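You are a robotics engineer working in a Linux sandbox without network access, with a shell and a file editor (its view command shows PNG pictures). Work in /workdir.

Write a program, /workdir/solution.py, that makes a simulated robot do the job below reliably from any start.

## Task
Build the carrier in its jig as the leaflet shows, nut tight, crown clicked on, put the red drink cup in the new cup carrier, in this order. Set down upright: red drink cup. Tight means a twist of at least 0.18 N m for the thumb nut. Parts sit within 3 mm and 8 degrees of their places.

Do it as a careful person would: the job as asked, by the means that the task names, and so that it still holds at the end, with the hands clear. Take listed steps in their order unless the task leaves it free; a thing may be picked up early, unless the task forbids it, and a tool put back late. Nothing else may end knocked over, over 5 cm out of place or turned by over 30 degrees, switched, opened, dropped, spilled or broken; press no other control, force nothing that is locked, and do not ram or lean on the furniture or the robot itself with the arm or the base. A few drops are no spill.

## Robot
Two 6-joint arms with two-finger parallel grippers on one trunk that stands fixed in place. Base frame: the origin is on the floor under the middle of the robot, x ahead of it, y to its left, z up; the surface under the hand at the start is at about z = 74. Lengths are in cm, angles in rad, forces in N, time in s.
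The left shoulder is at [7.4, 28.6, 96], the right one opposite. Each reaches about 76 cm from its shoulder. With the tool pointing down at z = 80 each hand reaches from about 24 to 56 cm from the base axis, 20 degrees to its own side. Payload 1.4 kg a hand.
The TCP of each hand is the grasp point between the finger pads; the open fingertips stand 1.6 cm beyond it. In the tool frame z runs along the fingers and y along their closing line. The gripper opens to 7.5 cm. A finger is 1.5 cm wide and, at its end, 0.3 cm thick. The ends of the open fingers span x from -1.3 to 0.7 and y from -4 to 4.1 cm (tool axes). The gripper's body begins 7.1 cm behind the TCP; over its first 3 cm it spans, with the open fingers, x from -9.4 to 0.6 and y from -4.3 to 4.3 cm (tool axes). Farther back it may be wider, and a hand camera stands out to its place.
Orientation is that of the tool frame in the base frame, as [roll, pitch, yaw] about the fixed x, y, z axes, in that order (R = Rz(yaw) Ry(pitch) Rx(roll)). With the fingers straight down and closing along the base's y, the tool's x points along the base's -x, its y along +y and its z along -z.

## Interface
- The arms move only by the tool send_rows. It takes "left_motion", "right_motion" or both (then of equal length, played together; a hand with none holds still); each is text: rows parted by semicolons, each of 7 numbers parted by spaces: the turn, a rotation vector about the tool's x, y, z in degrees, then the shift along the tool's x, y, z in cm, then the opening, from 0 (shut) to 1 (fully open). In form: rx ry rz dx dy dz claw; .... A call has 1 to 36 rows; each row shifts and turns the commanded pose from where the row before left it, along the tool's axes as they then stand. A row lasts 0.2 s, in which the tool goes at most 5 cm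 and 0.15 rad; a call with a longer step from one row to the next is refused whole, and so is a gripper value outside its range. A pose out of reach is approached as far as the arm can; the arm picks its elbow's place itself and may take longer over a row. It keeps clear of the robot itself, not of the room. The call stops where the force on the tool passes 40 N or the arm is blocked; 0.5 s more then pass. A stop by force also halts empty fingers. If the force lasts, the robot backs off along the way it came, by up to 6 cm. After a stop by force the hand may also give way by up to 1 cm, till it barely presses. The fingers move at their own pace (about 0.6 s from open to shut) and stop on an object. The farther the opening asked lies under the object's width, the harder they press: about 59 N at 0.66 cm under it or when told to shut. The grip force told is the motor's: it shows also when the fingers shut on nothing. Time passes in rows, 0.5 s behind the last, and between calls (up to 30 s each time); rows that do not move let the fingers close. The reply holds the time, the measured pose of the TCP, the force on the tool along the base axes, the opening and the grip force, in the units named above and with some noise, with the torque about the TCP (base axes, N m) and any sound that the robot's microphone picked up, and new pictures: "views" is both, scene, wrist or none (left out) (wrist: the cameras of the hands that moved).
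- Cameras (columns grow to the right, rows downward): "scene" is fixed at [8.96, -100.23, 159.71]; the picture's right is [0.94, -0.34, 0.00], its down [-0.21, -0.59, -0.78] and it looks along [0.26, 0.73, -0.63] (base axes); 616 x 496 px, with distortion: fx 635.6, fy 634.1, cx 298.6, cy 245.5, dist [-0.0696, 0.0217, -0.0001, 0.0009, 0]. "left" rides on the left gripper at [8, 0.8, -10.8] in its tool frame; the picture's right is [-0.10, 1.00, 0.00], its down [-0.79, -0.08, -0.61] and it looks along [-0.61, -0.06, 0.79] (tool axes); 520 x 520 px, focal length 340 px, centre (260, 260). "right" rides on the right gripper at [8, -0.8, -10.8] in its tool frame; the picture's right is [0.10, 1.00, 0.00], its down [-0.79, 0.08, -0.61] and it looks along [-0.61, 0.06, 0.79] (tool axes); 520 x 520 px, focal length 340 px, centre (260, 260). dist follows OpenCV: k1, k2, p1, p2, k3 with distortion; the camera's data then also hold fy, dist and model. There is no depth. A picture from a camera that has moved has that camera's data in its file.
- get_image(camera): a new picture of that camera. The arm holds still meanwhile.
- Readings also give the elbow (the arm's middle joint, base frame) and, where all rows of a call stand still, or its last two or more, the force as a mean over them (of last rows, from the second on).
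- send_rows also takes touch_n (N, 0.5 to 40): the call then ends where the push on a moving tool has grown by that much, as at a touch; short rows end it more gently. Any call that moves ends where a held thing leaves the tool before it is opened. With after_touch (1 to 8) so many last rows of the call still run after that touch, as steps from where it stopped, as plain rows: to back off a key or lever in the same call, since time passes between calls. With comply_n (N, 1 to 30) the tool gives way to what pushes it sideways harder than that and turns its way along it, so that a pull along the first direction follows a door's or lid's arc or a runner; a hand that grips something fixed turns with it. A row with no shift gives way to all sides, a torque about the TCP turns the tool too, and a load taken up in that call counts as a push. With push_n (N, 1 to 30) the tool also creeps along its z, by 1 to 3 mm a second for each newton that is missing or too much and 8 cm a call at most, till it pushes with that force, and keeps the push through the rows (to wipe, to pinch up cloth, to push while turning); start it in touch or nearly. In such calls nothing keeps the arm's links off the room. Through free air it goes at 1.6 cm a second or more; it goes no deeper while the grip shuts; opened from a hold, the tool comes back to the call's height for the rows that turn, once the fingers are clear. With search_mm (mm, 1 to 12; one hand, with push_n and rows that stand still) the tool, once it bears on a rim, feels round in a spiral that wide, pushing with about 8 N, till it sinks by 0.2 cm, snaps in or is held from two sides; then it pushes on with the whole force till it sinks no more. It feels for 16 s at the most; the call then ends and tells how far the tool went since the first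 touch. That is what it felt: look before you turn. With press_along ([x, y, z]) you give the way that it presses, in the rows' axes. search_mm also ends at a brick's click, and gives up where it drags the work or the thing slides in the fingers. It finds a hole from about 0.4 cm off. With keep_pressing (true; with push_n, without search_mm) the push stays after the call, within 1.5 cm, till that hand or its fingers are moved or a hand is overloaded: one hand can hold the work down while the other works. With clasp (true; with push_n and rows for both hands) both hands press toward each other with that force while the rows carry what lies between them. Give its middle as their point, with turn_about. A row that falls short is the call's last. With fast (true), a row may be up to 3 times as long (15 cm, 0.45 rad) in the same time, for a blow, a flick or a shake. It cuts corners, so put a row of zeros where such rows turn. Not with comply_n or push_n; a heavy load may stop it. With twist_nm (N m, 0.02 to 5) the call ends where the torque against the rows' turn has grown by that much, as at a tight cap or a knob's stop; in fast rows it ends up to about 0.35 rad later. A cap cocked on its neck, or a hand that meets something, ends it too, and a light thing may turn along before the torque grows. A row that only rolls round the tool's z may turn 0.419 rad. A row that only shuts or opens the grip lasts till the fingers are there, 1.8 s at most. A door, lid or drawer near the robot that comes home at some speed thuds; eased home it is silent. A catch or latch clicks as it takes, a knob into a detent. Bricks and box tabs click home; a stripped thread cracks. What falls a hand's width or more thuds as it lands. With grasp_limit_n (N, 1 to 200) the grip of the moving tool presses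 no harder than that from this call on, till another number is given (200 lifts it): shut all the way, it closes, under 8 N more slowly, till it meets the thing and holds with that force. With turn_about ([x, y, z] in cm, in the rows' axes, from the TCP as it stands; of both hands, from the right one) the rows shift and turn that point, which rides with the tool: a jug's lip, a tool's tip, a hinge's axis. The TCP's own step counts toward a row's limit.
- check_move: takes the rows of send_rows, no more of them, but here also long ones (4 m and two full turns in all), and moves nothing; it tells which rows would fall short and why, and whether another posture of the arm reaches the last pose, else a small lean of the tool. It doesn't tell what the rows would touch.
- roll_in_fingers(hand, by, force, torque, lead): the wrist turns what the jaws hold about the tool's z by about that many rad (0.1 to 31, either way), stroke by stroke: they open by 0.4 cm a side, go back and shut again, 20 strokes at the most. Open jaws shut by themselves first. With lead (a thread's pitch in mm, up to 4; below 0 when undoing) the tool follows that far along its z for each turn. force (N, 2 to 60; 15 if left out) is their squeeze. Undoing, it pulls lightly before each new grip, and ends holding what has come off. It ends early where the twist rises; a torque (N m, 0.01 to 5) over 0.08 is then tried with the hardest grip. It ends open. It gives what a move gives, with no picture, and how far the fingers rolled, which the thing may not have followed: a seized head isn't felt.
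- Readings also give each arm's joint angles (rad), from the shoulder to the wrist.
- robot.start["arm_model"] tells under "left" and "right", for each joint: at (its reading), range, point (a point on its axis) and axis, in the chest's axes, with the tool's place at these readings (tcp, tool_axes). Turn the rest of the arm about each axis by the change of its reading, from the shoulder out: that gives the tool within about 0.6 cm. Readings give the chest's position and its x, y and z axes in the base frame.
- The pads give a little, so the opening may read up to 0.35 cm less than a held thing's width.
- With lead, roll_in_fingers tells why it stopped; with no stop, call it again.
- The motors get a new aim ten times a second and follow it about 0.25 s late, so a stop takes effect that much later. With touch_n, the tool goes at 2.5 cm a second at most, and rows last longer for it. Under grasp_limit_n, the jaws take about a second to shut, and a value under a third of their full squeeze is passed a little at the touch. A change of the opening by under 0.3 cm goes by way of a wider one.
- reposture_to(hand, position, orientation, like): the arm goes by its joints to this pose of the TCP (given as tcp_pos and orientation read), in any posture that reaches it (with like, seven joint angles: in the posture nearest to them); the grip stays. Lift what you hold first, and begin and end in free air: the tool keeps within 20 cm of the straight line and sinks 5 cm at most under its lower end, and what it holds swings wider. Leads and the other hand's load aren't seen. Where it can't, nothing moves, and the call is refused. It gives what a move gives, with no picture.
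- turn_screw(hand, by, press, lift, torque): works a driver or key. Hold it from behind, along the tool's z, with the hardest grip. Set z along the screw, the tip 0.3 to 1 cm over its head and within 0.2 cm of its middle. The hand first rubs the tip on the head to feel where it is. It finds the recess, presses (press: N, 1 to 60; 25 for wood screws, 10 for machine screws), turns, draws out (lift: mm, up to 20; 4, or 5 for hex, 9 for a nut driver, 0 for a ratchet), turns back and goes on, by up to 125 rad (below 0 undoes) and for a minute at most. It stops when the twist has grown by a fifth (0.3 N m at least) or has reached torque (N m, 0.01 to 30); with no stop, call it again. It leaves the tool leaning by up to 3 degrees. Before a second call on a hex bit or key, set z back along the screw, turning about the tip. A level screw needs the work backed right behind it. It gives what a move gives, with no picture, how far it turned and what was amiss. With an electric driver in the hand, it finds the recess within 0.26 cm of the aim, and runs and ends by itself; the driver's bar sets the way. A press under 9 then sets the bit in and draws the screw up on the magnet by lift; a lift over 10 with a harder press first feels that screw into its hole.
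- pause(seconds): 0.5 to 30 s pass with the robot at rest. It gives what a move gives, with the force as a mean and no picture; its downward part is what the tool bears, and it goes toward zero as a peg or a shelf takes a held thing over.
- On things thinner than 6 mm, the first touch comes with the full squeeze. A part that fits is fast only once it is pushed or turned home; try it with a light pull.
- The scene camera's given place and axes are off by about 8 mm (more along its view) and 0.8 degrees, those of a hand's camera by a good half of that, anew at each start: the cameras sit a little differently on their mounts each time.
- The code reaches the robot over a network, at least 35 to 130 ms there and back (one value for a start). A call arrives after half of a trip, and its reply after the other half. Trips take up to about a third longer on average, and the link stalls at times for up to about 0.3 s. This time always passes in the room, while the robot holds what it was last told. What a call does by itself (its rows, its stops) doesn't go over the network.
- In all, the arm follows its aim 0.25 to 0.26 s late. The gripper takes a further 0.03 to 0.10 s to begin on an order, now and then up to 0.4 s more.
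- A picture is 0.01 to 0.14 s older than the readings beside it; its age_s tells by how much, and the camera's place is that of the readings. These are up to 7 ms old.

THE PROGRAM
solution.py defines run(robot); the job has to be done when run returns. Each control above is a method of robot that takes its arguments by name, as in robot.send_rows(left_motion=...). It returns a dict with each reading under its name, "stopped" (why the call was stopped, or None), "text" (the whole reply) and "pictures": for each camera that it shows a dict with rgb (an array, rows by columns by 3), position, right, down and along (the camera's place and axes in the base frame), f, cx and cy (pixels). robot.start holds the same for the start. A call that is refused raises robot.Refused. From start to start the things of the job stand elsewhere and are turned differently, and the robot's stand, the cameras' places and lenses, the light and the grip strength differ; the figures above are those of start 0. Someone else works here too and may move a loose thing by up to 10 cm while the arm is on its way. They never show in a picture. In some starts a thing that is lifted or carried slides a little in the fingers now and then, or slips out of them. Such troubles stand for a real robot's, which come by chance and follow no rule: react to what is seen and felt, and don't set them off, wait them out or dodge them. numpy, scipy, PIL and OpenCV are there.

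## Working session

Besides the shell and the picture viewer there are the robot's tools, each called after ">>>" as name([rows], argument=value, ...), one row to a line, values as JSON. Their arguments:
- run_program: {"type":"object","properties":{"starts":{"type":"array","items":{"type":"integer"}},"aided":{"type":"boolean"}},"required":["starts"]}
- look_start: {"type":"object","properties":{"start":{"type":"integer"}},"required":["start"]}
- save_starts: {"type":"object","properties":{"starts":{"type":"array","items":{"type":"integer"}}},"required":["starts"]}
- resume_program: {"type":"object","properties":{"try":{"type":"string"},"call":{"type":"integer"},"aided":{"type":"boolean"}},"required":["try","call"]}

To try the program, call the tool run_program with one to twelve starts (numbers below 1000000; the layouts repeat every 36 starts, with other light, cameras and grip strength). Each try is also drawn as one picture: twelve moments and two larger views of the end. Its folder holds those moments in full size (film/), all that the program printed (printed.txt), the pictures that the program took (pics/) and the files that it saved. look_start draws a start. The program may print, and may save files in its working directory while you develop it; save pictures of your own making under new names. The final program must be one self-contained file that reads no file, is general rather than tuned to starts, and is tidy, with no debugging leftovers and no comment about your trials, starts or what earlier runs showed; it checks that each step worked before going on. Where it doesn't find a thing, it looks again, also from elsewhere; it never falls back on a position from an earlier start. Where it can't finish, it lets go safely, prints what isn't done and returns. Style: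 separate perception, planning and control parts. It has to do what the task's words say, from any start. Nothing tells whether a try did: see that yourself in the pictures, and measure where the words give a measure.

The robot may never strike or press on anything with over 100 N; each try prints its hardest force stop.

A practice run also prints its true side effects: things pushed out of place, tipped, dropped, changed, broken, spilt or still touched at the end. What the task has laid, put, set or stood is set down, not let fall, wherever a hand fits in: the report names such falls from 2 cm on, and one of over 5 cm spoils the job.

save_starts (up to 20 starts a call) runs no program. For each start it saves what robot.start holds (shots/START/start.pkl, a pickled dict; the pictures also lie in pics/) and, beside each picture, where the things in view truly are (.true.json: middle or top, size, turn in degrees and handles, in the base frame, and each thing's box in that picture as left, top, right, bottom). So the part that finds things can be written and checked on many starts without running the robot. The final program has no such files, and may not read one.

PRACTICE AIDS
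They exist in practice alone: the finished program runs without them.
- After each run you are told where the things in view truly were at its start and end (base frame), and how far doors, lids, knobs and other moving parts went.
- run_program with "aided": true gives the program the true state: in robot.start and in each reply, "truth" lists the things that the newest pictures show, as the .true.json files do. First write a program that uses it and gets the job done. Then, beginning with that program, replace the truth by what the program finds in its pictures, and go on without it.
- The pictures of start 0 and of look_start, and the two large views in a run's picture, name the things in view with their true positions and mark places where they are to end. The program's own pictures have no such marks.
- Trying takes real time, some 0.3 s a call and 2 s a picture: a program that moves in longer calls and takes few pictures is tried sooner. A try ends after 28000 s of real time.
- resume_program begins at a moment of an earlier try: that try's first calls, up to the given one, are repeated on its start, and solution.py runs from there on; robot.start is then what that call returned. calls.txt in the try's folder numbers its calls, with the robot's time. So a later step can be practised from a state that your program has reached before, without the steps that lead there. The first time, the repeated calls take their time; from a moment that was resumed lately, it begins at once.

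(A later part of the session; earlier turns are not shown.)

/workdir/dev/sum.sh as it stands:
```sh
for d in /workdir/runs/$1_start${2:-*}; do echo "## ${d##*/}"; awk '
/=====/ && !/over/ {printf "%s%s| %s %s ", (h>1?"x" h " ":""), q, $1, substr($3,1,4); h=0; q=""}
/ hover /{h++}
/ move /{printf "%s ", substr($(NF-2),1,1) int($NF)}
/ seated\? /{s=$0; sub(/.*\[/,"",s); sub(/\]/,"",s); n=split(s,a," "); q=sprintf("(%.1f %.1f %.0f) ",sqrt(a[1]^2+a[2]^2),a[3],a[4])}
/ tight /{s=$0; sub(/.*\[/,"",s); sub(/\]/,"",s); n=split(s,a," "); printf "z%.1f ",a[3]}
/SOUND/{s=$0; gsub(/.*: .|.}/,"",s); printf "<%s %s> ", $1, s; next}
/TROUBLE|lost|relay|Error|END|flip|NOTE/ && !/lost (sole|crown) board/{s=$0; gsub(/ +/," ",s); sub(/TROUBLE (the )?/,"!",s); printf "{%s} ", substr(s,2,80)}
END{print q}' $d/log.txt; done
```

>>> run_program(starts=[32,72,73,74,76,78,81,82,83,85,86,87], aided=true)

```text
start 32: the program ran to its end; ended at 1759 s after 1044 calls; force stops 0; side effects: none; picture: runs/035_start32/film.png
truly, at the start (base frame, cm): carrier jig middle [54.5, 5.0, 74.8], turned -90.0 degrees; carrier sole middle [61.3, 37.6, 77.7], turned -94.0 degrees; ballast weight middle [49.0, 38.0, 75.7], turned -94.0 degrees; sensor magnet middle [35.9, 2.8, 75.0], turned -173.0 degrees; sensor magnet middle [40.6, 14.1, 75.0], turned -109.0 degrees; carrier shell middle [60.7, 23.8, 77.2], turned -94.0 degrees; washer middle [47.3, -9.3, 76.2], turned -98.0 degrees; thumb nut middle [43.9, -21.7, 74.8], turned 24.0 degrees; carrier crown middle [61.1, -21.7, 77.0], turned -89.0 degrees; red drink cup middle [52.4, -36.8, 78.1], turned -49.0 degrees; new cup carrier top [61.1, -21.7, 77.8], turned -89.0 degrees; crown parts board middle [53.7, -13.7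, 75.0], turned -98.0 degrees; sole parts board middle [56.0, 31.0, 74.6], turned -94.0 degrees
truly, at the end (base frame, cm): carrier jig middle [54.5, 5.0, 74.8], turned -90.0 degrees; carrier sole middle [55.4, 5.0, 77.7], turned -92.0 degrees; carrier shell middle [54.6, 5.0, 77.6], turned -69.0 degrees; carrier crown middle [54.6, 5.0, 80.0], turned -35.0 degrees; red drink cup middle [54.6, 5.2, 85.0], turned 16.0 degrees; new cup carrier top [54.6, 5.0, 80.8], turned -35.0 degrees; crown parts board middle [53.7, -13.7, 75.0], turned -98.0 degrees; sole parts board middle [56.0, 31.0, 74.6], turned -94.0 degrees

start 72: the program ran to its end; ended at 1162 s after 667 calls; force stops 0; side effects: none; picture: runs/035_start72/film.png
truly, at the start (base frame, cm): carrier jig middle [39.5, 0.0, 74.8], turned -90.0 degrees; carrier sole middle [48.9, 32.0, 77.7], turned -93.0 degrees; ballast weight middle [36.6, 32.1, 75.7], turned -93.0 degrees; sensor magnet middle [23.9, 16.4, 75.0], turned 127.0 degrees; sensor magnet middle [29.2, 7.1, 75.0], turned -147.0 degrees; carrier shell middle [48.6, 18.2, 77.2], turned -93.0 degrees; washer middle [38.4, -15.3, 76.2], turned -92.0 degrees; thumb nut middle [27.9, -33.0, 74.8], turned 20.0 degrees; carrier crown middle [47.3, -21.2, 77.0], turned -162.0 degrees; red drink cup middle [42.2, -36.3, 78.1], turned -87.0 degrees; new cup carrier top [47.3, -21.2, 77.8], turned -162.0 degrees; crown parts board middle [45.3, -19.1, 75.0], turned -92.0 degrees; sole parts board middle [43.8, 25.2, 74.6], turned -93.0 degrees
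truly, at the end (base frame, cm): carrier jig middle [39.5, 0.0, 74.8], turned -90.0 degrees; carrier sole middle [40.2, 0.0, 77.7], turned -92.0 degrees; carrier shell middle [39.5, 0.1, 77.6], turned -129.0 degrees; washer middle [39.5, 0.1, 78.4], turned -70.0 degrees; carrier crown middle [39.5, 0.1, 80.0], turned -140.0 degrees; red drink cup middle [39.4, 0.0, 85.0], turned -27.0 degrees; new cup carrier top [39.5, 0.1, 80.8], turned -140.0 degrees; crown parts board middle [45.3, -19.1, 75.0], turned -92.0 degrees; sole parts board middle [43.8, 25.2, 74.6], turned -93.0 degrees

start 73: the program ran to its end; ended at 1281 s after 741 calls; force stops 0; side effects: none; picture: runs/035_start73/film.png
truly, at the start (base frame, cm): carrier jig middle [44.5, 10.0, 74.8], turned -90.0 degrees; carrier sole middle [53.7, 44.6, 77.7], turned -105.0 degrees; ballast weight middle [41.8, 47.3, 75.7], turned -105.0 degrees; sensor magnet middle [30.3, 14.8, 75.0], turned 28.0 degrees; sensor magnet middle [28.6, 28.7, 75.0], turned -100.0 degrees; carrier shell middle [50.5, 31.2, 77.2], turned -105.0 degrees; washer middle [37.5, -6.6, 76.2], turned -85.0 degrees; thumb nut middle [29.2, 6.7, 74.8], turned -139.0 degrees; carrier crown middle [52.1, -8.2, 77.0], turned -77.0 degrees; red drink cup middle [42.5, -26.3, 78.1], turned -169.0 degrees; new cup carrier top [52.1, -8.2, 77.8], turned -77.0 degrees; crown parts board middle [44.8, -9.5, 75.0], turned -85.0 degrees; sole parts board middle [47.3, 39.1, 74.6], turned -105.0 degrees; carrier leaflet middle [76.7, 8.0, 87.3], turned -92.0 degrees
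truly, at the end (base frame, cm): carrier jig middle [44.5, 10.0, 74.8], turned -90.0 degrees; carrier shell middle [44.5, 10.1, 77.6], turned -136.0 degrees; carrier crown middle [44.5, 10.1, 80.0], turned -35.0 degrees; red drink cup middle [44.5, 10.3, 85.0], turned -101.0 degrees; new cup carrier top [44.5, 10.1, 80.8], turned -35.0 degrees; crown parts board middle [44.8, -9.5, 75.0], turned -85.0 degrees; sole parts board middle [47.3, 39.1, 74.6], turned -105.0 degrees

start 74: the program ran to its end; ended at 1163 s after 718 calls; force stops 0; side effects: none; picture: runs/035_start74/film.png
truly, at the start (base frame, cm): carrier jig middle [44.5, 10.0, 74.8], turned -90.0 degrees; carrier sole middle [56.5, 43.2, 77.7], turned -95.0 degrees; ballast weight middle [44.2, 43.8, 75.7], turned -95.0 degrees; sensor magnet middle [29.6, 29.3, 75.0], turned 112.0 degrees; sensor magnet middle [29.0, 11.3, 75.0], turned 95.0 degrees; carrier shell middle [55.6, 29.4, 77.2], turned -95.0 degrees; washer middle [39.2, -5.1, 76.2], turned -89.0 degrees; thumb nut middle [28.1, 3.1, 74.8], turned -161.0 degrees; carrier crown middle [49.0, -9.4, 77.0], turned -6.0 degrees; red drink cup middle [33.1, -23.3, 78.1], turned 51.0 degrees; new cup carrier top [49.0, -9.4, 77.8], turned -6.0 degrees; crown parts board middle [46.3, -8.5, 75.0], turned -89.0 degrees; sole parts board middle [51.1, 36.7, 74.6], turned -95.0 degrees
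truly, at the end (base frame, cm): carrier jig middle [44.5, 10.0, 74.8], turned -90.0 degrees; carrier shell middle [44.5, 10.1, 77.6], turned -113.0 degrees; carrier crown middle [44.5, 10.1, 80.0], turned 25.0 degrees; red drink cup middle [44.6, 10.1, 85.0], turned 38.0 degrees; new cup carrier top [44.5, 10.1, 80.8], turned 25.0 degrees; crown parts board middle [46.3, -8.5, 75.0], turned -89.0 degrees; sole parts board middle [51.1, 36.7, 74.6], turned -95.0 degrees

start 76: the program ran to its end; ended at 1391 s after 804 calls; force stops 0; side effects: none; picture: runs/035_start76/film.png
truly, at the start (base frame, cm): carrier jig middle [49.5, 5.0, 74.8], turned -90.0 degrees; carrier sole middle [56.6, 35.6, 77.7], turned -107.0 degrees; ballast weight middle [44.7, 38.7, 75.7], turned -107.0 degrees; sensor magnet middle [34.7, -7.6, 75.0], turned 128.0 degrees; sensor magnet middle [40.7, 23.7, 75.4], turned -107.0 degrees; carrier shell middle [53.0, 22.3, 77.2], turned -107.0 degrees; washer middle [46.4, -12.8, 76.2], turned -76.0 degrees; thumb nut middle [35.1, 10.2, 74.8], turned 107.0 degrees; carrier crown middle [56.4, -14.4, 77.0], turned -5.0 degrees; red drink cup middle [56.1, -32.3, 78.1], turned -40.0 degrees; new cup carrier top [56.4, -14.4, 77.8], turned -5.0 degrees; crown parts board middle [54.0, -14.5, 75.0], turned -76.0 degrees; sole parts board middle [50.0, 30.3, 74.6], turned -107.0 degrees
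truly, at the end (base frame, cm): carrier jig middle [49.5, 5.0, 74.8], turned -90.0 degrees; carrier sole middle [50.3, 5.0, 77.7], turned -92.0 degrees; carrier shell middle [49.5, 5.1, 77.6], turned -90.0 degrees; carrier crown middle [49.5, 5.1, 80.0], turned 26.0 degrees; red drink cup middle [49.7, 5.4, 85.0], turned 20.0 degrees; new cup carrier top [49.5, 5.1, 80.8], turned 26.0 degrees; crown parts board middle [54.0, -14.5, 75.0], turned -76.0 degrees; sole parts board middle [50.0, 30.3, 74.6], turned -107.0 degrees

start 78: the program ran to its end; ended at 1280 s after 743 calls; force stops 0; side effects: none; picture: runs/035_start78/film.png
truly, at the start (base frame, cm): carrier jig middle [44.5, 0.0, 74.8], turned -90.0 degrees; carrier sole middle [54.8, 33.8, 77.7], turned -90.0 degrees; ballast weight middle [42.6, 33.3, 75.7], turned -90.0 degrees; carrier shell middle [55.4, 20.1, 77.2], turned -90.0 degrees; washer middle [30.8, -16.9, 76.2], turned -83.0 degrees; thumb nut middle [36.1, -19.5, 76.0], turned 96.0 degrees; carrier crown middle [50.9, -18.5, 76.9], turned -3.0 degrees; red drink cup middle [47.4, -37.2, 78.1], turned 66.0 degrees; new cup carrier top [51.1, -18.5, 77.7], turned -3.0 degrees; crown parts board middle [38.2, -19.4, 75.0], turned -83.0 degrees; sole parts board middle [50.1, 26.8, 74.6], turned -90.0 degrees; carrier leaflet middle [67.5, -10.5, 87.3], turned -90.0 degrees
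truly, at the end (base frame, cm): carrier jig middle [44.5, 0.0, 74.8], turned -90.0 degrees; carrier sole middle [45.3, 0.0, 77.7], turned -92.0 degrees; carrier shell middle [44.5, 0.0, 77.6], turned -113.0 degrees; carrier crown middle [44.5, 0.0, 80.0], turned 17.0 degrees; red drink cup middle [44.6, -0.1, 85.0], turned 135.0 degrees; new cup carrier top [44.5, 0.0, 80.8], turned 17.0 degrees; crown parts board middle [38.2, -19.4, 75.0], turned -83.0 degrees; carrier leaflet middle [67.5, -10.5, 87.3], turned -90.0 degrees; sole parts board middle [50.1, 26.8, 74.6], turned -90.0 degrees

start 81: the program ran to its end; ended at 1148 s after 681 calls; force stops 0; side effects: none; picture: runs/035_start81/film.png
truly, at the start (base frame, cm): carrier jig middle [44.5, 5.0, 74.8], turned -90.0 degrees; carrier sole middle [53.5, 38.5, 77.7], turned -107.0 degrees; ballast weight middle [41.6, 41.7, 75.7], turned -107.0 degrees; sensor magnet middle [31.1, 1.5, 75.0], turned -106.0 degrees; sensor magnet middle [27.7, 8.7, 75.0], turned -8.0 degrees; carrier shell middle [49.7, 25.2, 77.2], turned -107.0 degrees; washer middle [35.5, -12.8, 76.2], turned -92.0 degrees; thumb nut middle [53.7, -20.9, 76.0], turned -104.0 degrees; carrier crown middle [35.2, -29.8, 75.8], turned 119.0 degrees; red drink cup middle [58.9, -32.2, 78.1], turned -142.0 degrees; new cup carrier top [35.2, -29.8, 76.6], turned 119.0 degrees; crown parts board middle [42.4, -16.6, 75.0], turned -92.0 degrees; sole parts board middle [46.8, 33.2, 74.6], turned -107.0 degrees
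truly, at the end (base frame, cm): carrier jig middle [44.5, 5.0, 74.8], turned -90.0 degrees; carrier shell middle [44.5, 5.0, 77.6], turned 160.0 degrees; carrier crown middle [44.5, 5.0, 80.0], turned -171.0 degrees; red drink cup middle [44.4, 5.3, 85.0], turned -108.0 degrees; new cup carrier top [44.5, 5.0, 80.8], turned -171.0 degrees; sole parts board middle [46.8, 33.2, 74.6], turned -108.0 degrees; crown parts board middle [42.4, -16.6, 75.0], turned -92.0 degrees

start 82: the program ran to its end; ended at 1284 s after 783 calls; force stops 0; side effects: none; picture: runs/035_start82/film.png
truly, at the start (base frame, cm): carrier jig middle [39.5, -5.0, 74.8], turned -90.0 degrees; carrier sole middle [42.7, 28.9, 77.7], turned -91.0 degrees; ballast weight middle [30.4, 28.6, 75.7], turned -91.0 degrees; sensor magnet middle [22.9, -3.8, 75.0], turned 12.0 degrees; sensor magnet middle [22.1, 1.3, 75.0], turned 101.0 degrees; carrier shell middle [42.8, 15.1, 77.2], turned -91.0 degrees; washer middle [32.6, -21.2, 76.2], turned -98.0 degrees; thumb nut middle [38.7, -46.6, 74.8], turned -81.0 degrees; carrier crown middle [52.1, -27.0, 76.8], turned 155.0 degrees; red drink cup middle [52.2, -42.6, 78.1], turned -116.0 degrees; new cup carrier top [52.3, -27.0, 77.6], turned 155.0 degrees; crown parts board middle [39.0, -25.7, 75.0], turned -98.0 degrees; sole parts board middle [37.8, 22.0, 74.6], turned -91.0 degrees
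truly, at the end (base frame, cm): carrier jig middle [39.5, -5.0, 74.8], turned -90.0 degrees; carrier sole middle [40.2, -5.0, 77.7], turned -92.0 degrees; carrier shell middle [39.5, -4.9, 77.6], turned -100.0 degrees; carrier crown middle [39.5, -4.9, 80.0], turned 180.0 degrees; red drink cup middle [39.5, -4.7, 85.0], turned -62.0 degrees; new cup carrier top [39.5, -4.9, 80.8], turned 180.0 degrees; crown parts board middle [39.0, -25.7, 75.0], turned -98.0 degrees; sole parts board middle [37.8, 22.0, 74.6], turned -91.0 degrees

start 83: the program ran to its end; ended at 1251 s after 749 calls; force stops 0; side effects: none; picture: runs/035_start83/film.png
truly, at the start (base frame, cm): carrier jig middle [44.5, -5.0, 74.8], turned -90.0 degrees; carrier sole middle [55.9, 26.3, 77.7], turned -99.0 degrees; ballast weight middle [43.7, 27.7, 75.7], turned -99.0 degrees; sensor magnet middle [31.8, 11.0, 75.0], turned 61.0 degrees; sensor magnet middle [27.7, -13.0, 75.0], turned 170.0 degrees; carrier shell middle [54.2, 12.6, 77.2], turned -99.0 degrees; washer middle [39.7, -19.4, 76.2], turned -98.0 degrees; thumb nut middle [27.2, -27.8, 74.8], turned -92.0 degrees; carrier crown middle [46.9, -30.9, 77.0], turned -89.0 degrees; red drink cup middle [50.8, -45.9, 78.1], turned 133.0 degrees; new cup carrier top [46.9, -30.9, 77.8], turned -89.0 degrees; crown parts board middle [46.1, -23.9, 75.0], turned -98.0 degrees; sole parts board middle [50.1, 20.1, 74.6], turned -99.0 degrees
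truly, at the end (base frame, cm): carrier jig middle [44.5, -5.0, 74.8], turned -90.0 degrees; carrier sole middle [45.2, -5.0, 77.7], turned -92.0 degrees; carrier shell middle [44.4, -5.0, 77.6], turned -136.0 degrees; washer middle [44.5, -4.9, 78.4], turned -78.0 degrees; carrier crown middle [44.4, -5.0, 80.0], turned -46.0 degrees; red drink cup middle [44.5, -5.1, 85.0], turned -171.0 degrees; new cup carrier top [44.4, -5.0, 80.8], turned -46.0 degrees; crown parts board middle [46.1, -23.9, 75.0], turned -98.0 degrees; sole parts board middle [50.1, 20.1, 74.6], turned -99.0 degrees

start 85: the program ran to its end; ended at 1151 s after 666 calls; force stops 0; side effects: none; picture: runs/035_start85/film.png
truly, at the start (base frame, cm): carrier jig middle [49.5, 5.0, 74.8], turned -90.0 degrees; carrier sole middle [52.4, 39.6, 77.7], turned -85.0 degrees; ballast weight middle [40.3, 37.9, 75.7], turned -85.0 degrees; sensor magnet middle [32.3, 42.1, 75.0], turned 157.0 degrees; sensor magnet middle [31.6, 30.5, 75.0], turned -172.0 degrees; carrier shell middle [54.2, 25.9, 77.2], turned -85.0 degrees; washer middle [43.3, -9.6, 76.2], turned -93.0 degrees; thumb nut middle [30.3, 10.4, 74.8], turned -62.0 degrees; carrier crown middle [41.5, -28.2, 75.8], turned 3.0 degrees; red drink cup middle [57.4, -34.9, 78.1], turned -69.0 degrees; new cup carrier top [41.5, -28.2, 76.6], turned 3.0 degrees; sole parts board middle [48.4, 32.1, 74.6], turned -85.0 degrees; crown parts board middle [50.1, -13.5, 75.0], turned -93.0 degrees
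truly, at the end (base frame, cm): carrier jig middle [49.5, 5.0, 74.8], turned -90.0 degrees; carrier shell middle [49.4, 5.1, 77.6], turned -102.0 degrees; carrier crown middle [49.4, 5.1, 80.0], turned 109.0 degrees; red drink cup middle [49.4, 4.9, 85.0], turned -30.0 degrees; new cup carrier top [49.4, 5.1, 80.8], turned 109.0 degrees; crown parts board middle [50.1, -13.5, 75.0], turned -93.0 degrees; sole parts board middle [48.4, 32.1, 74.6], turned -85.0 degrees

start 86: the program ran to its end; ended at 1206 s after 687 calls; force stops 0; side effects: none; picture: runs/035_start86/film.png
truly, at the start (base frame, cm): carrier jig middle [49.5, 5.0, 74.8], turned -90.0 degrees; carrier sole middle [53.3, 34.7, 77.7], turned -96.0 degrees; ballast weight middle [41.0, 35.5, 75.7], turned -96.0 degrees; sensor magnet middle [40.5, 25.5, 75.4], turned -96.0 degrees; sensor magnet middle [31.7, 30.4, 75.0], turned 33.0 degrees; carrier shell middle [52.3, 20.9, 77.2], turned -96.0 degrees; washer middle [46.1, -13.7, 76.2], turned -100.0 degrees; thumb nut middle [32.4, 5.9, 74.8], turned 15.0 degrees; carrier crown middle [57.5, -19.2, 77.0], turned 170.0 degrees; red drink cup middle [62.5, -38.4, 78.1], turned -132.0 degrees; new cup carrier top [57.5, -19.2, 77.8], turned 170.0 degrees; sole parts board middle [47.8, 28.2, 74.6], turned -96.0 degrees
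truly, at the end (base frame, cm): carrier jig middle [49.5, 5.0, 74.8], turned -90.0 degrees; carrier sole middle [50.3, 5.1, 77.7], turned -92.0 degrees; carrier shell middle [49.4, 5.1, 77.6], turned -130.0 degrees; carrier crown middle [49.4, 5.1, 80.0], turned -149.0 degrees; red drink cup middle [49.2, 5.3, 85.0], turned -86.0 degrees; new cup carrier top [49.4, 5.1, 80.8], turned -149.0 degrees; crown parts board middle [52.4, -18.3, 75.0], turned -100.0 degrees; sole parts board middle [47.8, 28.2, 74.6], turned -96.0 degrees

start 87: the program ran to its end; ended at 1461 s after 885 calls; force stops 2, the hardest at 40 N; side effects: none; picture: runs/035_start87/film.png
truly, at the start (base frame, cm): carrier jig middle [49.5, -5.0, 74.8], turned -90.0 degrees; carrier sole middle [53.0, 28.3, 77.7], turned -97.0 degrees; ballast weight middle [40.7, 29.2, 75.7], turned -97.0 degrees; sensor magnet middle [30.8, 3.6, 75.0], turned -122.0 degrees; sensor magnet middle [38.4, 0.5, 75.0], turned 28.0 degrees; carrier shell middle [51.8, 14.5, 77.2], turned -97.0 degrees; washer middle [42.0, -19.7, 76.2], turned -90.0 degrees; thumb nut middle [40.2, -40.3, 74.8], turned -29.0 degrees; carrier crown middle [54.2, -23.2, 77.0], turned 180.0 degrees; red drink cup middle [58.9, -48.1, 78.1], turned 20.0 degrees; new cup carrier top [54.2, -23.2, 77.8], turned 180.0 degrees; crown parts board middle [49.0, -23.2, 75.0], turned -90.0 degrees; sole parts board middle [47.4, 21.9, 74.6], turned -97.0 degrees
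truly, at the end (base frame, cm): carrier jig middle [49.5, -5.0, 74.8], turned -90.0 degrees; carrier sole middle [50.2, -5.0, 77.7], turned -92.0 degrees; carrier shell middle [49.4, -5.0, 77.6], turned 179.0 degrees; carrier crown middle [49.4, -5.0, 80.0], turned -166.0 degrees; red drink cup middle [49.6, -5.3, 85.0], turned 82.0 degrees; new cup carrier top [49.4, -5.0, 80.8], turned -166.0 degrees; crown parts board middle [49.0, -23.2, 75.0], turned -90.0 degrees; sole parts board middle [47.4, 21.9, 74.6], turned -97.0 degrees
```

```bash
cd /workdir && bash dev/sum.sh 035 2>&1 | cut -c1-220 | head -90
```

```text
## 035_start32
| 20 sole l23 (0.2 0.7 0) | 69 ball {69 relay any 5 left 1.12} l17 (0.8 -0.2 1) | 158 magn l23 (0.9 -0.4 1) | 196 magn r28 {393 !a pose is out of reach} r28 x13 (0.9 -0.2 1) | 451 shel l18 (1.3 0.1 0) | 492 wash l23 (2.4
## 035_start72
| 20 sole l3 (0.4 0.6 0) | 63 ball l3 (0.7 0.4 1) | 103 magn l3 (0.2 -0.6 1) | 146 magn r8 (1.3 -2.2 1) | 185 shel l3 (0.4 0.3 0) | 230 wash r3 (0.2 0.7 0) | 275 nut r3 (0.8 5.7 1) | 317 tigh | 578 crow r19 (1.0 0.8 0) |
## 035_start73
| 20 sole l8 (0.4 0.7 0) | 54 ball {54 !no grip takes the ballast} l3 x3 (0.5 0.6 0) | 119 magn l3 {125 !magnet 1 is not as it was} l3 (1.1 -0.8 2) | 169 magn l3 x2 (0.5 -0.4 1) | 229 shel l3 (0.4 -0.0 0) | 264 wash l3 x
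## 035_start74
| 20 sole l13 x3 (0.5 0.2 0) | 75 ball l3 (0.6 0.1 0) | 121 magn l3 (1.3 0.8 1) | 163 magn l3 x2 (0.5 0.3 0) | 214 shel l3 (0.7 -0.0 0) | 259 wash l3 (0.3 0.6 0) | 302 nut l3 {307 !nut is not as it was} l3 (0.5 6.5 1) | 
## 035_start76
| 20 sole l13 (0.3 0.4 0) | 53 ball l8 (0.6 0.4 0) | 101 magn l13 (1.8 1.5 1) | 144 magn l3 x3 (1.6 2.9 1) | 207 shel l8 (1.3 0.5 0) | 253 wash r23 (0.3 0.8 0) | 296 nut l13 x2 (0.6 6.8 1) | 352 tigh | 706 crow r20 (0.7 
## 035_start78
| 20 sole l3 x2 (0.7 0.2 0) | 78 ball l3 (0.8 0.7 0) | 129 magn l8 (1.3 -0.2 2) | 171 magn r8 (0.5 0.5 1) | 205 shel l3 (0.6 0.4 0) | 241 wash r8 (1.2 1.6 0) | 284 nut r8 (0.9 7.1 0) | 327 tigh | 649 crow r19 (0.6 1.0 0)
## 035_start81
| 20 sole l3 (0.6 0.5 0) | 64 ball l3 x2 (0.6 0.1 0) | 112 magn l3 (0.4 -0.3 0) | 150 magn l3 (1.1 1.4 1) | 203 shel l3 (0.9 -0.2 0) | 238 wash l13 (1.3 2.8 0) | 282 nut r18 {289 !nut is not as it was} r18 (0.2 6.7 1) | 
## 035_start82
| 20 sole l8 (0.2 0.6 0) | 63 ball l3 (0.6 0.7 1) | 113 magn r3 (1.1 0.6 1) | 158 magn r2 (0.3 -0.2 1) | 201 shel l3 (0.5 -0.2 0) | 246 wash r3 x4 (1.0 0.7 0) | 328 nut r3 (0.4 6.1 1) | 361 tigh | 649 crow r19 x4 (0.7 0.
## 035_start83
| 20 sole l13 x3 (0.6 0.1 0) | 84 ball l13 x2 (0.8 0.4 0) | 145 magn r3 {170 !magnet 1 sits badly in the fingers} r3 (0.5 0.1 1) | 220 magn r3 (1.0 -1.3 1) | 257 shel l8 (1.0 0.5 0) | 299 wash r3 (1.4 1.2 0) | 342 nut r3
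## 035_start85
| 20 sole l8 (1.0 0.4 0) | 53 ball l3 (0.7 0.3 0) | 98 magn l13 (1.3 0.3 1) | 141 magn l3 (0.6 0.4 0) | 183 shel l8 (0.9 -0.2 0) | 218 wash l18 (1.3 0.4 0) | 266 nut l13 (0.4 7.6 1) | 300 tigh | 558 crow r20 {565 !crown 
## 035_start86
| 20 sole l8 (0.4 0.3 0) | 58 ball l3 (0.6 0.8 0) | 103 magn l13 {118 !magnet 1 is not as it was} l13 (0.7 -0.6 1) | 159 magn l3 (1.0 0.7 0) | 201 shel l8 (0.8 -0.2 0) | 237 wash r23 (0.5 0.9 0) | 285 nut l13 (1.3 8.4 0)
## 035_start87
| 20 sole l23 x5 (0.5 -0.1 0) | 101 ball l23 {122 !stopped in row 9 (left hand): the held thing left the tool; the commanded p} l23 (0.6 0.6 1) | 181 magn r3 (0.2 -0.5 1) | 225 magn r8 x2 (0.6 0.8 1) | 281 shel l18 (1.3 
```

```bash
cd /workdir && cat dev/lg.sh; cat dev/sum.sh; for s in 76 87 81 86; do echo == $s; grep -n "cup" runs/035_start$s/log.txt 2>/dev/null | tail -12 | cut -c1-230; done; ls runs/035_start76 | head -30
```

```text
# lg.sh run start from to
awk -v a=$3 -v b=$4 '$1>=a && $1<=b' /workdir/runs/$1_start$2/log.txt | grep -v "${5:-settle\|orient}" | sed 's/look \(.\) .*| [a-z 12]* true/\1 T/; s/ y[-0-9.]* t/ t/g' | tr -s ' ' | sed 's/\[ /[/g; s/ \]/]/g' | cut -c1-110
for d in /workdir/runs/$1_start${2:-*}; do echo "## ${d##*/}"; awk '
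/=====/ && !/over/ {printf "%s%s| %s %s ", (h>1?"x" h " ":""), q, $1, substr($3,1,4); h=0; q=""}
/ hover /{h++}
/ move /{printf "%s ", substr($(NF-2),1,1) int($NF)}
/ seated\? /{s=$0; sub(/.*\[/,"",s); sub(/\]/,"",s); n=split(s,a," "); q=sprintf("(%.1f %.1f %.0f) ",sqrt(a[1]^2+a[2]^2),a[3],a[4])}
/ tight /{s=$0; sub(/.*\[/,"",s); sub(/\]/,"",s); n=split(s,a," "); printf "z%.1f ",a[3]}
/SOUND/{s=$0; gsub(/.*: .|.}/,"",s); printf "<%s %s> ", $1, s; next}
/TROUBLE|lost|relay|Error|END|flip|NOTE/ && !/lost (sole|crown) board/{s=$0; gsub(/ +/," ",s); sub(/TROUBLE (the )?/,"!",s); printf "{%s} ", substr(s,2,80)}
END{print q}' $d/log.txt; done
== 76
532: 770   look r cup | cup true [  6.6 -37.4   4.1] y51.0 t0 est [  6.5  -37.51   4.02] y-0.1 t0.1
535: 772   look r cup | cup true [  6.8 -37.3   4.1] y52.0 t0 est [  6.85 -37.59   3.97] y1.9 t0.4
536: 774   look r cup | cup true [  6.9 -37.4   5.8] y52.0 t0 est [  6.79 -37.79   5.75] y2.3 t0.7
538: 777   look r she cup crod | cup true [-0.1 -0.4 14.2] y111.0 t2 est [-0.13 -0.43 14.07] y61.1 t2.5
539: 779   look r she cup crod | cup true [-0.1  0.2 12.6] y111.0 t1 est [-0.16  0.22 12.5 ] y61.5 t1.5
540: 779 ===== over cup clock 1348 real 1766
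541: 781   look r she cup crod | cup true [-0.1  0.3 12.4] y111.0 t1 est [-0.12  0.38 12.37] y61.7 t1.3
546: 797   look r she cro cup crod | cup true [ 0.2  0.3 11. ] y111.0 t0 est [ 0.19  0.35 10.89] y61.6 t0.3
548: 801   look r jig she cro cup crod | cup true [ 0.2  0.4 11. ] y110.0 t0 est [ 0.21  0.35 10.92] y61.7 t0.4
549: 801   seated? cup [2.68 0.96 1.32] 0.33 0.0
551: 804   look r jig she cro cup sold crod | cup true [ 0.2  0.4 11. ] y110.0 t0 est [ 0.24  0.35 10.83] y61.7 t0.5
552: 804   seated? cup [2.8  0.85 0.09] 0.19 0.0
== 87
597: 861   look r cup | cup true [  9.5 -43.2   4.1] y110.0 t0 est [  9.77 -43.32   3.8 ] y0.5 t0.4
598: 863   look r cup | cup true [  8.9 -43.    4.8] y110.0 t3 est [  9.26 -43.05   4.78] y1.1 t3.0
600: 866   look r cup sold | cup true [-0.2 -0.5 14.8] y166.0 t10 est [-0.26 -0.42 14.71] y54.3 t1.6
601: 868   look r she cup sold | cup true [-0.2 -0.5 12.3] y167.0 t10 est [-0.32 -0.33 12.34] y54.9 t1.9
602: 868 ===== over cup clock 1430 real 1716
603: 870   look r she cup sold | cup true [ 0.2 -0.3 12.7] y166.0 t10 est [ 0.03 -0.12 12.78] y55.0 t1.1
606: 876   look r she cup sold | cup true [ 0.1 -0.2 11.3] y166.0 t9 est [-0.01  0.04 11.34] y55.0 t0.1
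608: 880   look r jig she cro -cup sold crod | cup true [ 0.1 -0.3 11. ] y172.0 t0 est [-0.03  0.05 11.34] y54.9 t0.1
610: 883   look r jig she cro cup sold crod | cup true [ 0.1 -0.3 11. ] y172.0 t0 est [-0.02 -0.36 11.09] y55.0 t1.0
611: 883   seated? cup [ 0.49 -3.67  0.57] 1.0 0.0
613: 885   look r jig she cro cup sold crod | cup true [ 0.1 -0.3 11. ] y172.0 t0 est [ 0.05 -0.33 11.04] y54.9 t0.4
614: 885   seated? cup [ 0.85 -3.64  0.03] 0.21 0.0
== 81
480: 657   look r cup | cup true [ 14.4 -37.2   4.1] y-52.0 t0 est [ 14.22 -37.34   4.1 ] y0.1 t0.1
483: 659   look r cup | cup true [ 14.4 -37.2   4.1] y-52.0 t0 est [ 14.28 -37.4    4.05] y1.2 t0.5
484: 661   look r cup | cup true [ 13.7 -37.1   4.5] y-52.0 t3 est [ 13.51 -37.37   4.57] y1.6 t3.5
486: 664   look r she cup crod | cup true [ 0.  -0.6 13.8] y-16.0 t1 est [ 0.05 -0.67 14.  ] y38.2 t2.1
487: 666   look r she cup crod | cup true [-0.2  0.  12.5] y-15.0 t0 est [-0.14 -0.02 12.58] y38.6 t0.8
488: 666 ===== over cup clock 1121 real 1349
489: 668   look r she cup crod | cup true [-0.3 -0.1 12.1] y-15.0 t1 est [-0.28 -0.17 12.17] y38.9 t1.4
492: 674   look r she cup crod | cup true [-0.1  0.1 11. ] y-15.0 t1 est [-0.03  0.09 11.04] y39.1 t0.3
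494: 678   look r jig she cro cup crod | cup true [-0.1  0.3 11. ] y-18.0 t0 est [-0.01  0.28 11.03] y39.0 t0.6
495: 678   seated? cup [2.56 2.07 0.85] 0.36 0.0
497: 681   look r jig she cro cup sold | cup true [-0.1  0.3 11. ] y-18.0 t0 est [ 0.    0.28 10.96] y38.8 t0.3
498: 681   seated? cup [2.62 1.65 0.05] 0.11 0.0
== 86
473: 663   look r cup | cup true [ 13.  -43.4   4.1] y-42.0 t0 est [ 14.26 -43.22   4.07] y-0.6 t0.1
476: 665   look r cup | cup true [ 13.1 -43.4   4.1] y-42.0 t0 est [ 14.42 -43.14   4.08] y0.5 t0.5
477: 667   look r cup | cup true [ 12.5 -43.3   4.2] y-41.0 t3 est [ 13.82 -43.06   4.36] y1.1 t2.0
479: 670   look r cup crod | cup true [-0.1 -0.3 14. ] y11.0 t3 est [-0.1  -0.3  14.16] y52.7 t2.6
480: 672   look r cup crod | cup true [-0.3  0.1 11.9] y11.0 t2 est [-0.26  0.05 12.06] y52.9 t1.7
481: 672 ===== over cup clock 1177 real 1449
482: 674   look r she cup crod | cup true [-0.2  0.  12.1] y11.0 t1 est [-0.15 -0.02 12.22] y52.5 t0.9
485: 680   look r she cup crod | cup true [ 0.   0.2 11. ] y11.0 t1 est [-0.02  0.2  11.12] y52.6 t0.2
487: 684   look r jig she cro cup sold crod | cup true [-0.3  0.3 11. ] y4.0 t0 est [-0.21  0.26 11.02] y52.7 t1.0
488: 684   seated? cup [-0.12  2.07  1.13] 1.11 0.0
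490: 687   look r jig she cro cup sold | cup true [-0.3  0.3 11. ] y4.0 t0 est [-0.17  0.25 10.94] y52.5 t0.1
491: 687   seated? cup [0.36 2.25 0.15] 0.14 0.0
calls.txt
ck_0020_sole.pkl
ck_0041_over_sole.pkl
ck_0053_ballast.pkl
ck_0077_over_ballast.pkl
ck_0101_magnet_1.pkl
ck_0122_over_magnet_1.pkl
ck_0144_magnet_2.pkl
ck_0164_over_magnet_2.pkl
ck_0207_shell.pkl
ck_0229_over_shell.pkl
ck_0253_washer.pkl
ck_0279_over_washer.pkl
ck_0296_nut.pkl
ck_0322_over_nut.pkl
ck_0352_tighten.pkl
ck_0706_crown.pkl
ck_0729_over_crown.pkl
ck_0743_click.pkl
ck_0752_cup.pkl
ck_0779_over_cup.pkl
film
film.png
log.txt
ov
pics
printed.txt
rec.pkl
solution.py
```

```bash
cd /workdir && for s in 32 73 74 83 85 87; do bash dev/sum.sh 035 $s | fold -w 250; done
```

```text
## 035_start32
| 20 sole l23 (0.2 0.7 0) | 69 ball {69 relay any 5 left 1.12} l17 (0.8 -0.2 1) | 158 magn l23 (0.9 -0.4 1) | 196 magn r28 {393 !a pose is out of reach} r28 x13 (0.9 -0.2 1) | 451 shel l18 (1.3 0.1 0) | 492 wash l23 (2.4 -0.6 0) | 526 nut r33 x2 (0.1
 7.4 0) | 592 tigh {929 !a pose is out of reach} (1.1 -0.1 1) | 931 tigh | 948 crow r20 (0.6 1.2 0) | 993 clic <997 snap> (0.7 -0.6 0) | 1002 cup r45 {044 END clock 1759 real 2212} (2.6 0.0 0) 
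## 035_start73
| 20 sole l8 (0.4 0.7 0) | 54 ball {54 !no grip takes the ballast} l3 x3 (0.5 0.6 0) | 119 magn l3 {125 !magnet 1 is not as it was} l3 (1.1 -0.8 2) | 169 magn l3 x2 (0.5 -0.4 1) | 229 shel l3 (0.4 -0.0 0) | 264 wash l3 x2 (0.3 0.3 0) | 319 nut l3 (1.
0 5.4 1) | 362 tigh | 648 crow r19 (0.5 1.9 0) | 685 clic <690 snap> (0.1 0.1 0) | 694 cup r45 {741 END clock 1281 real 1527} (1.4 -0.0 0) 
## 035_start74
| 20 sole l13 x3 (0.5 0.2 0) | 75 ball l3 (0.6 0.1 0) | 121 magn l3 (1.3 0.8 1) | 163 magn l3 x2 (0.5 0.3 0) | 214 shel l3 (0.7 -0.0 0) | 259 wash l3 (0.3 0.6 0) | 302 nut l3 {307 !nut is not as it was} l3 (0.5 6.5 1) | 341 tigh | 618 crow l19 (0.7 1
.1 0) | 663 clic <667 snap> (0.3 -0.1 0) | 671 cup r45 {718 END clock 1163 real 1473} (0.2 0.0 0) 
## 035_start83
| 20 sole l13 x3 (0.6 0.1 0) | 84 ball l13 x2 (0.8 0.4 0) | 145 magn r3 {170 !magnet 1 sits badly in the fingers} r3 (0.5 0.1 1) | 220 magn r3 (1.0 -1.3 1) | 257 shel l8 (1.0 0.5 0) | 299 wash r3 (1.4 1.2 0) | 342 nut r3 (0.9 6.7 1) | 384 tigh | 660 
crow r19 (0.8 1.1 0) | 700 clic <704 snap> (0.4 0.0 0) | 708 cup r45 {749 END clock 1251 real 1457} (2.1 0.1 0) 
## 035_start85
| 20 sole l8 (1.0 0.4 0) | 53 ball l3 (0.7 0.3 0) | 98 magn l13 (1.3 0.3 1) | 141 magn l3 (0.6 0.4 0) | 183 shel l8 (0.9 -0.2 0) | 218 wash l18 (1.3 0.4 0) | 266 nut l13 (0.4 7.6 1) | 300 tigh | 558 crow r20 {565 !crown is not as it was} r19 <610 sna
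p> (0.2 0.5 0) | 615 clic (0.2 0.2 0) | 625 cup r45 {666 END clock 1151 real 1389} (1.8 0.1 0) 
## 035_start87
| 20 sole l23 x5 (0.5 -0.1 0) | 101 ball l23 {122 !stopped in row 9 (left hand): the held thing left the tool; the commanded p} l23 (0.6 0.6 1) | 181 magn r3 (0.2 -0.5 1) | 225 magn r8 x2 (0.6 0.8 1) | 281 shel l18 (1.3 0.1 1) | 321 wash r8 (1.2 -0.4
 0) | 360 nut r13 {377 !stopped in row 17 (right hand): the held thing left the tool; the commanded} r23 {388 !stopped in row 7 (right hand): the force on the tool passed its limit at 40} {390 !stopped in row 9 (right hand): the force on the tool pas
sed its limit at 40} {392 !no grip takes the nut} r33 (1.8 6.4 2) | 439 tigh | 734 crow r19 {752 !stopped in row 15 (right hand): the held thing left the tool; the commanded} r19 x3 (0.4 1.0 0) | 833 clic <837 snap> (0.7 -0.9 0) | 842 cup r45 {885 EN
D clock 1461 real 1756} (3.7 0.0 0) 
```

```bash
cd /workdir && for s in 86 81 76 73 82 32; do echo == $s; awk '/over cup/{f=1} f' runs/035_start$s/log.txt | sed 's/look \(.\) .*| [a-z 12]* true/\1 T/' | tr -s ' ' | cut -c1-130 | head -14; done; sed -n 678,690p runs/035_start86/calls.txt | cut -c1-260
```

```text
== 86
 672 ===== over cup clock 1177 real 1449
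 674 r T [-0.2 0. 12.1] y11.0 t1 est [-0.15 -0.02 12.22] y52.5 t0.9
 678 creep [-0.39 -0.05 1.32]
 678 hover [-0.39 -0.05 12.82] [ 0.2 -0.7 0.1]
 680 r T [ 0. 0.2 11. ] y11.0 t1 est [-0.02 0.2 11.12] y52.6 t0.2
 680 pressed [0.92 1.14 2.07] [0. 0.9 0.2]
 684 r T [-0.3 0.3 11. ] y4.0 t0 est [-0.21 0.26 11.02] y52.7 t1.0
 684 seated? cup [-0.12 2.07 1.13] 1.11 0.0
 685 route 3.3 2.5 10
 687 r T [-0.3 0.3 11. ] y4.0 t0 est [-0.17 0.25 10.94] y52.5 t0.1
 687 seated? cup [0.36 2.25 0.15] 0.14 0.0
 687 END clock 1206 real 1483
== 81
 666 ===== over cup clock 1121 real 1349
 668 r T [-0.3 -0.1 12.1] y-15.0 t1 est [-0.28 -0.17 12.17] y38.9 t1.4
 672 creep [-1.05 0.65 -2.72]
 672 hover [-1.05 0.65 8.78] [-1.1 -0.9 -0.5]
 674 r T [-0.1 0.1 11. ] y-15.0 t1 est [-0.03 0.09 11.04] y39.1 t0.3
 674 pressed [-0.4 0.84 0.97] [-1.9 -0.5 0.2]
 678 r T [-0.1 0.3 11. ] y-18.0 t0 est [-0.01 0.28 11.03] y39.0 t0.6
 678 seated? cup [2.56 2.07 0.85] 0.36 0.0
 679 route 3.3 2.5 10
 681 r T [-0.1 0.3 11. ] y-18.0 t0 est [ 0. 0.28 10.96] y38.8 t0.3
 681 seated? cup [2.62 1.65 0.05] 0.11 0.0
 681 END clock 1148 real 1380
== 76
 779 ===== over cup clock 1348 real 1766
 781 r T [-0.1 0.3 12.4] y111.0 t1 est [-0.12 0.38 12.37] y61.7 t1.3
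 785 creep [-2.13 1.71 -5.22]
 790 creep [-3.3 -3.24 -2.49]
 795 creep [2.21 2.49 3.96]
 795 hover [ 2.21 2.49 15.46] [ 0.3 1.2 -0.7]
 797 r T [ 0.2 0.3 11. ] y111.0 t0 est [ 0.19 0.35 10.89] y61.6 t0.3
 797 pressed [2.74 2.4 1.07] [-1.1 0.7 -0.1]
 801 r T [ 0.2 0.4 11. ] y110.0 t0 est [ 0.21 0.35 10.92] y61.7 t0.4
 801 seated? cup [2.68 0.96 1.32] 0.33 0.0
 802 route 3.1 2.5 10
 804 r T [ 0.2 0.4 11. ] y110.0 t0 est [ 0.24 0.35 10.83] y61.7 t0.5
 804 seated? cup [2.8 0.85 0.09] 0.19 0.0
 804 END clock 1390 real 1802
== 73
 716 ===== over cup clock 1238 real 1486
 718 r T [-0.3 0. 12.2] y-10.0 t1 est [-0.21 0. 12.27] y72.9 t1.2
 722 creep [-2.52 2.08 -1.51]
 727 creep [-0.64 2.58 2.14]
 732 creep [-2.49 -2.3 -4.3 ]
 732 hover [-2.49 -2.3 7.2 ] [-2.7 -5.9 -2.2]
 734 r T [ 0. 0.2 11. ] y-10.0 t0 est [ 0.11 0.12 10.98] y72.9 t0.2
 734 pressed [0.27 0.79 0.65] [-0.3 0.4 -0.2]
 738 r T [ 0. 0.3 11. ] y-11.0 t0 est [ 0.06 0.18 11.01] y72.8 t0.6
 738 seated? cup [0.41 1.61 0.96] 0.64 0.0
 739 route 3.4 2.5 10
 741 r T [ 0. 0.3 11. ] y-11.0 t0 est [ 0.03 0.17 10.91] y72.9 t0.4
 741 seated? cup [ 0.28 1.36 -0. ] 0.24 0.0
 741 END clock 1281 real 1527
== 82
 763 ===== over cup clock 1250 real 1516
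 765 r T [-0.3 0.3 12.5] y28.0 t1 est [-0.22 0.16 12.46] y53.1 t1.3
 769 creep [-3.85 0.79 -2.25]
 774 creep [-0.97 1.18 0.69]
 774 hover [-0.97 1.18 12.19] [-1. 0.2 -0.5]
 776 r T [ 0. 0.3 11. ] y28.0 t0 est [ 0.05 0.26 11. ] y53.3 t0.3
 776 pressed [0.24 1.79 0.64] [0. 0.9 0.8]
 780 r T [ 0. 0.3 11. ] y28.0 t0 est [ 0.09 0.29 11.09] y53.3 t0.3
 780 seated? cup [1.26 2.08 1.55] 0.19 0.0
 781 route 3.0 2.5 10
 783 r T [ 0. 0.3 11. ] y28.0 t0 est [ 0.12 0.28 10.96] y53.2 t0.3
 783 seated? cup [1.49 1.78 0.09] 0.04 0.0
 783 END clock 1284 real 1543
== 32
1024 ===== over cup clock 1723 real 2172
1026 r T [ 0. -0.1 12. ] y109.0 t2 est [-0.1 -0.12 12.18] y70.6 t1.2
1030 creep [-2.11 2.56 -2.4 ]
1035 creep [-0.9 -0.39 0.83]
1035 hover [-0.9 -0.39 12.33] [-2.1 -2.4 -1. ]
1037 r T [ 0.2 0.1 11.2] y108.0 t0 est [ 0.06 0.06 11.29] y70.3 t0.1
1037 pressed [0.3 0.81 2.97] [ 0.2 -0.8 -1.8]
1041 r T [ 0.1 0.2 11. ] y106.0 t0 est [ 0.02 0.17 11.11] y70.2 t0.6
1041 seated? cup [1.74 2.26 1.23] 0.7 0.0
1042 route 3.1 2.5 10
1044 r T [ 0.1 0.2 11. ] y106.0 t0 est [ 0.07 0.18 11.01] y70.3 t0.5
1044 seated? cup [1.49 2.08 0.01] 0.07 0.0
1044 END clock 1759 real 2212
678 1185.1 s send_rows
679 1187.3 s send_rows
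680 1188.1 s send_rows
681 1189.5 s send_rows
682 1192.9 s send_rows
683 1196.0 s send_rows
684 1196.8 s send_rows
685 1198.3 s reposture_to
686 1205.1 s send_rows
687 1205.9 s send_rows
```

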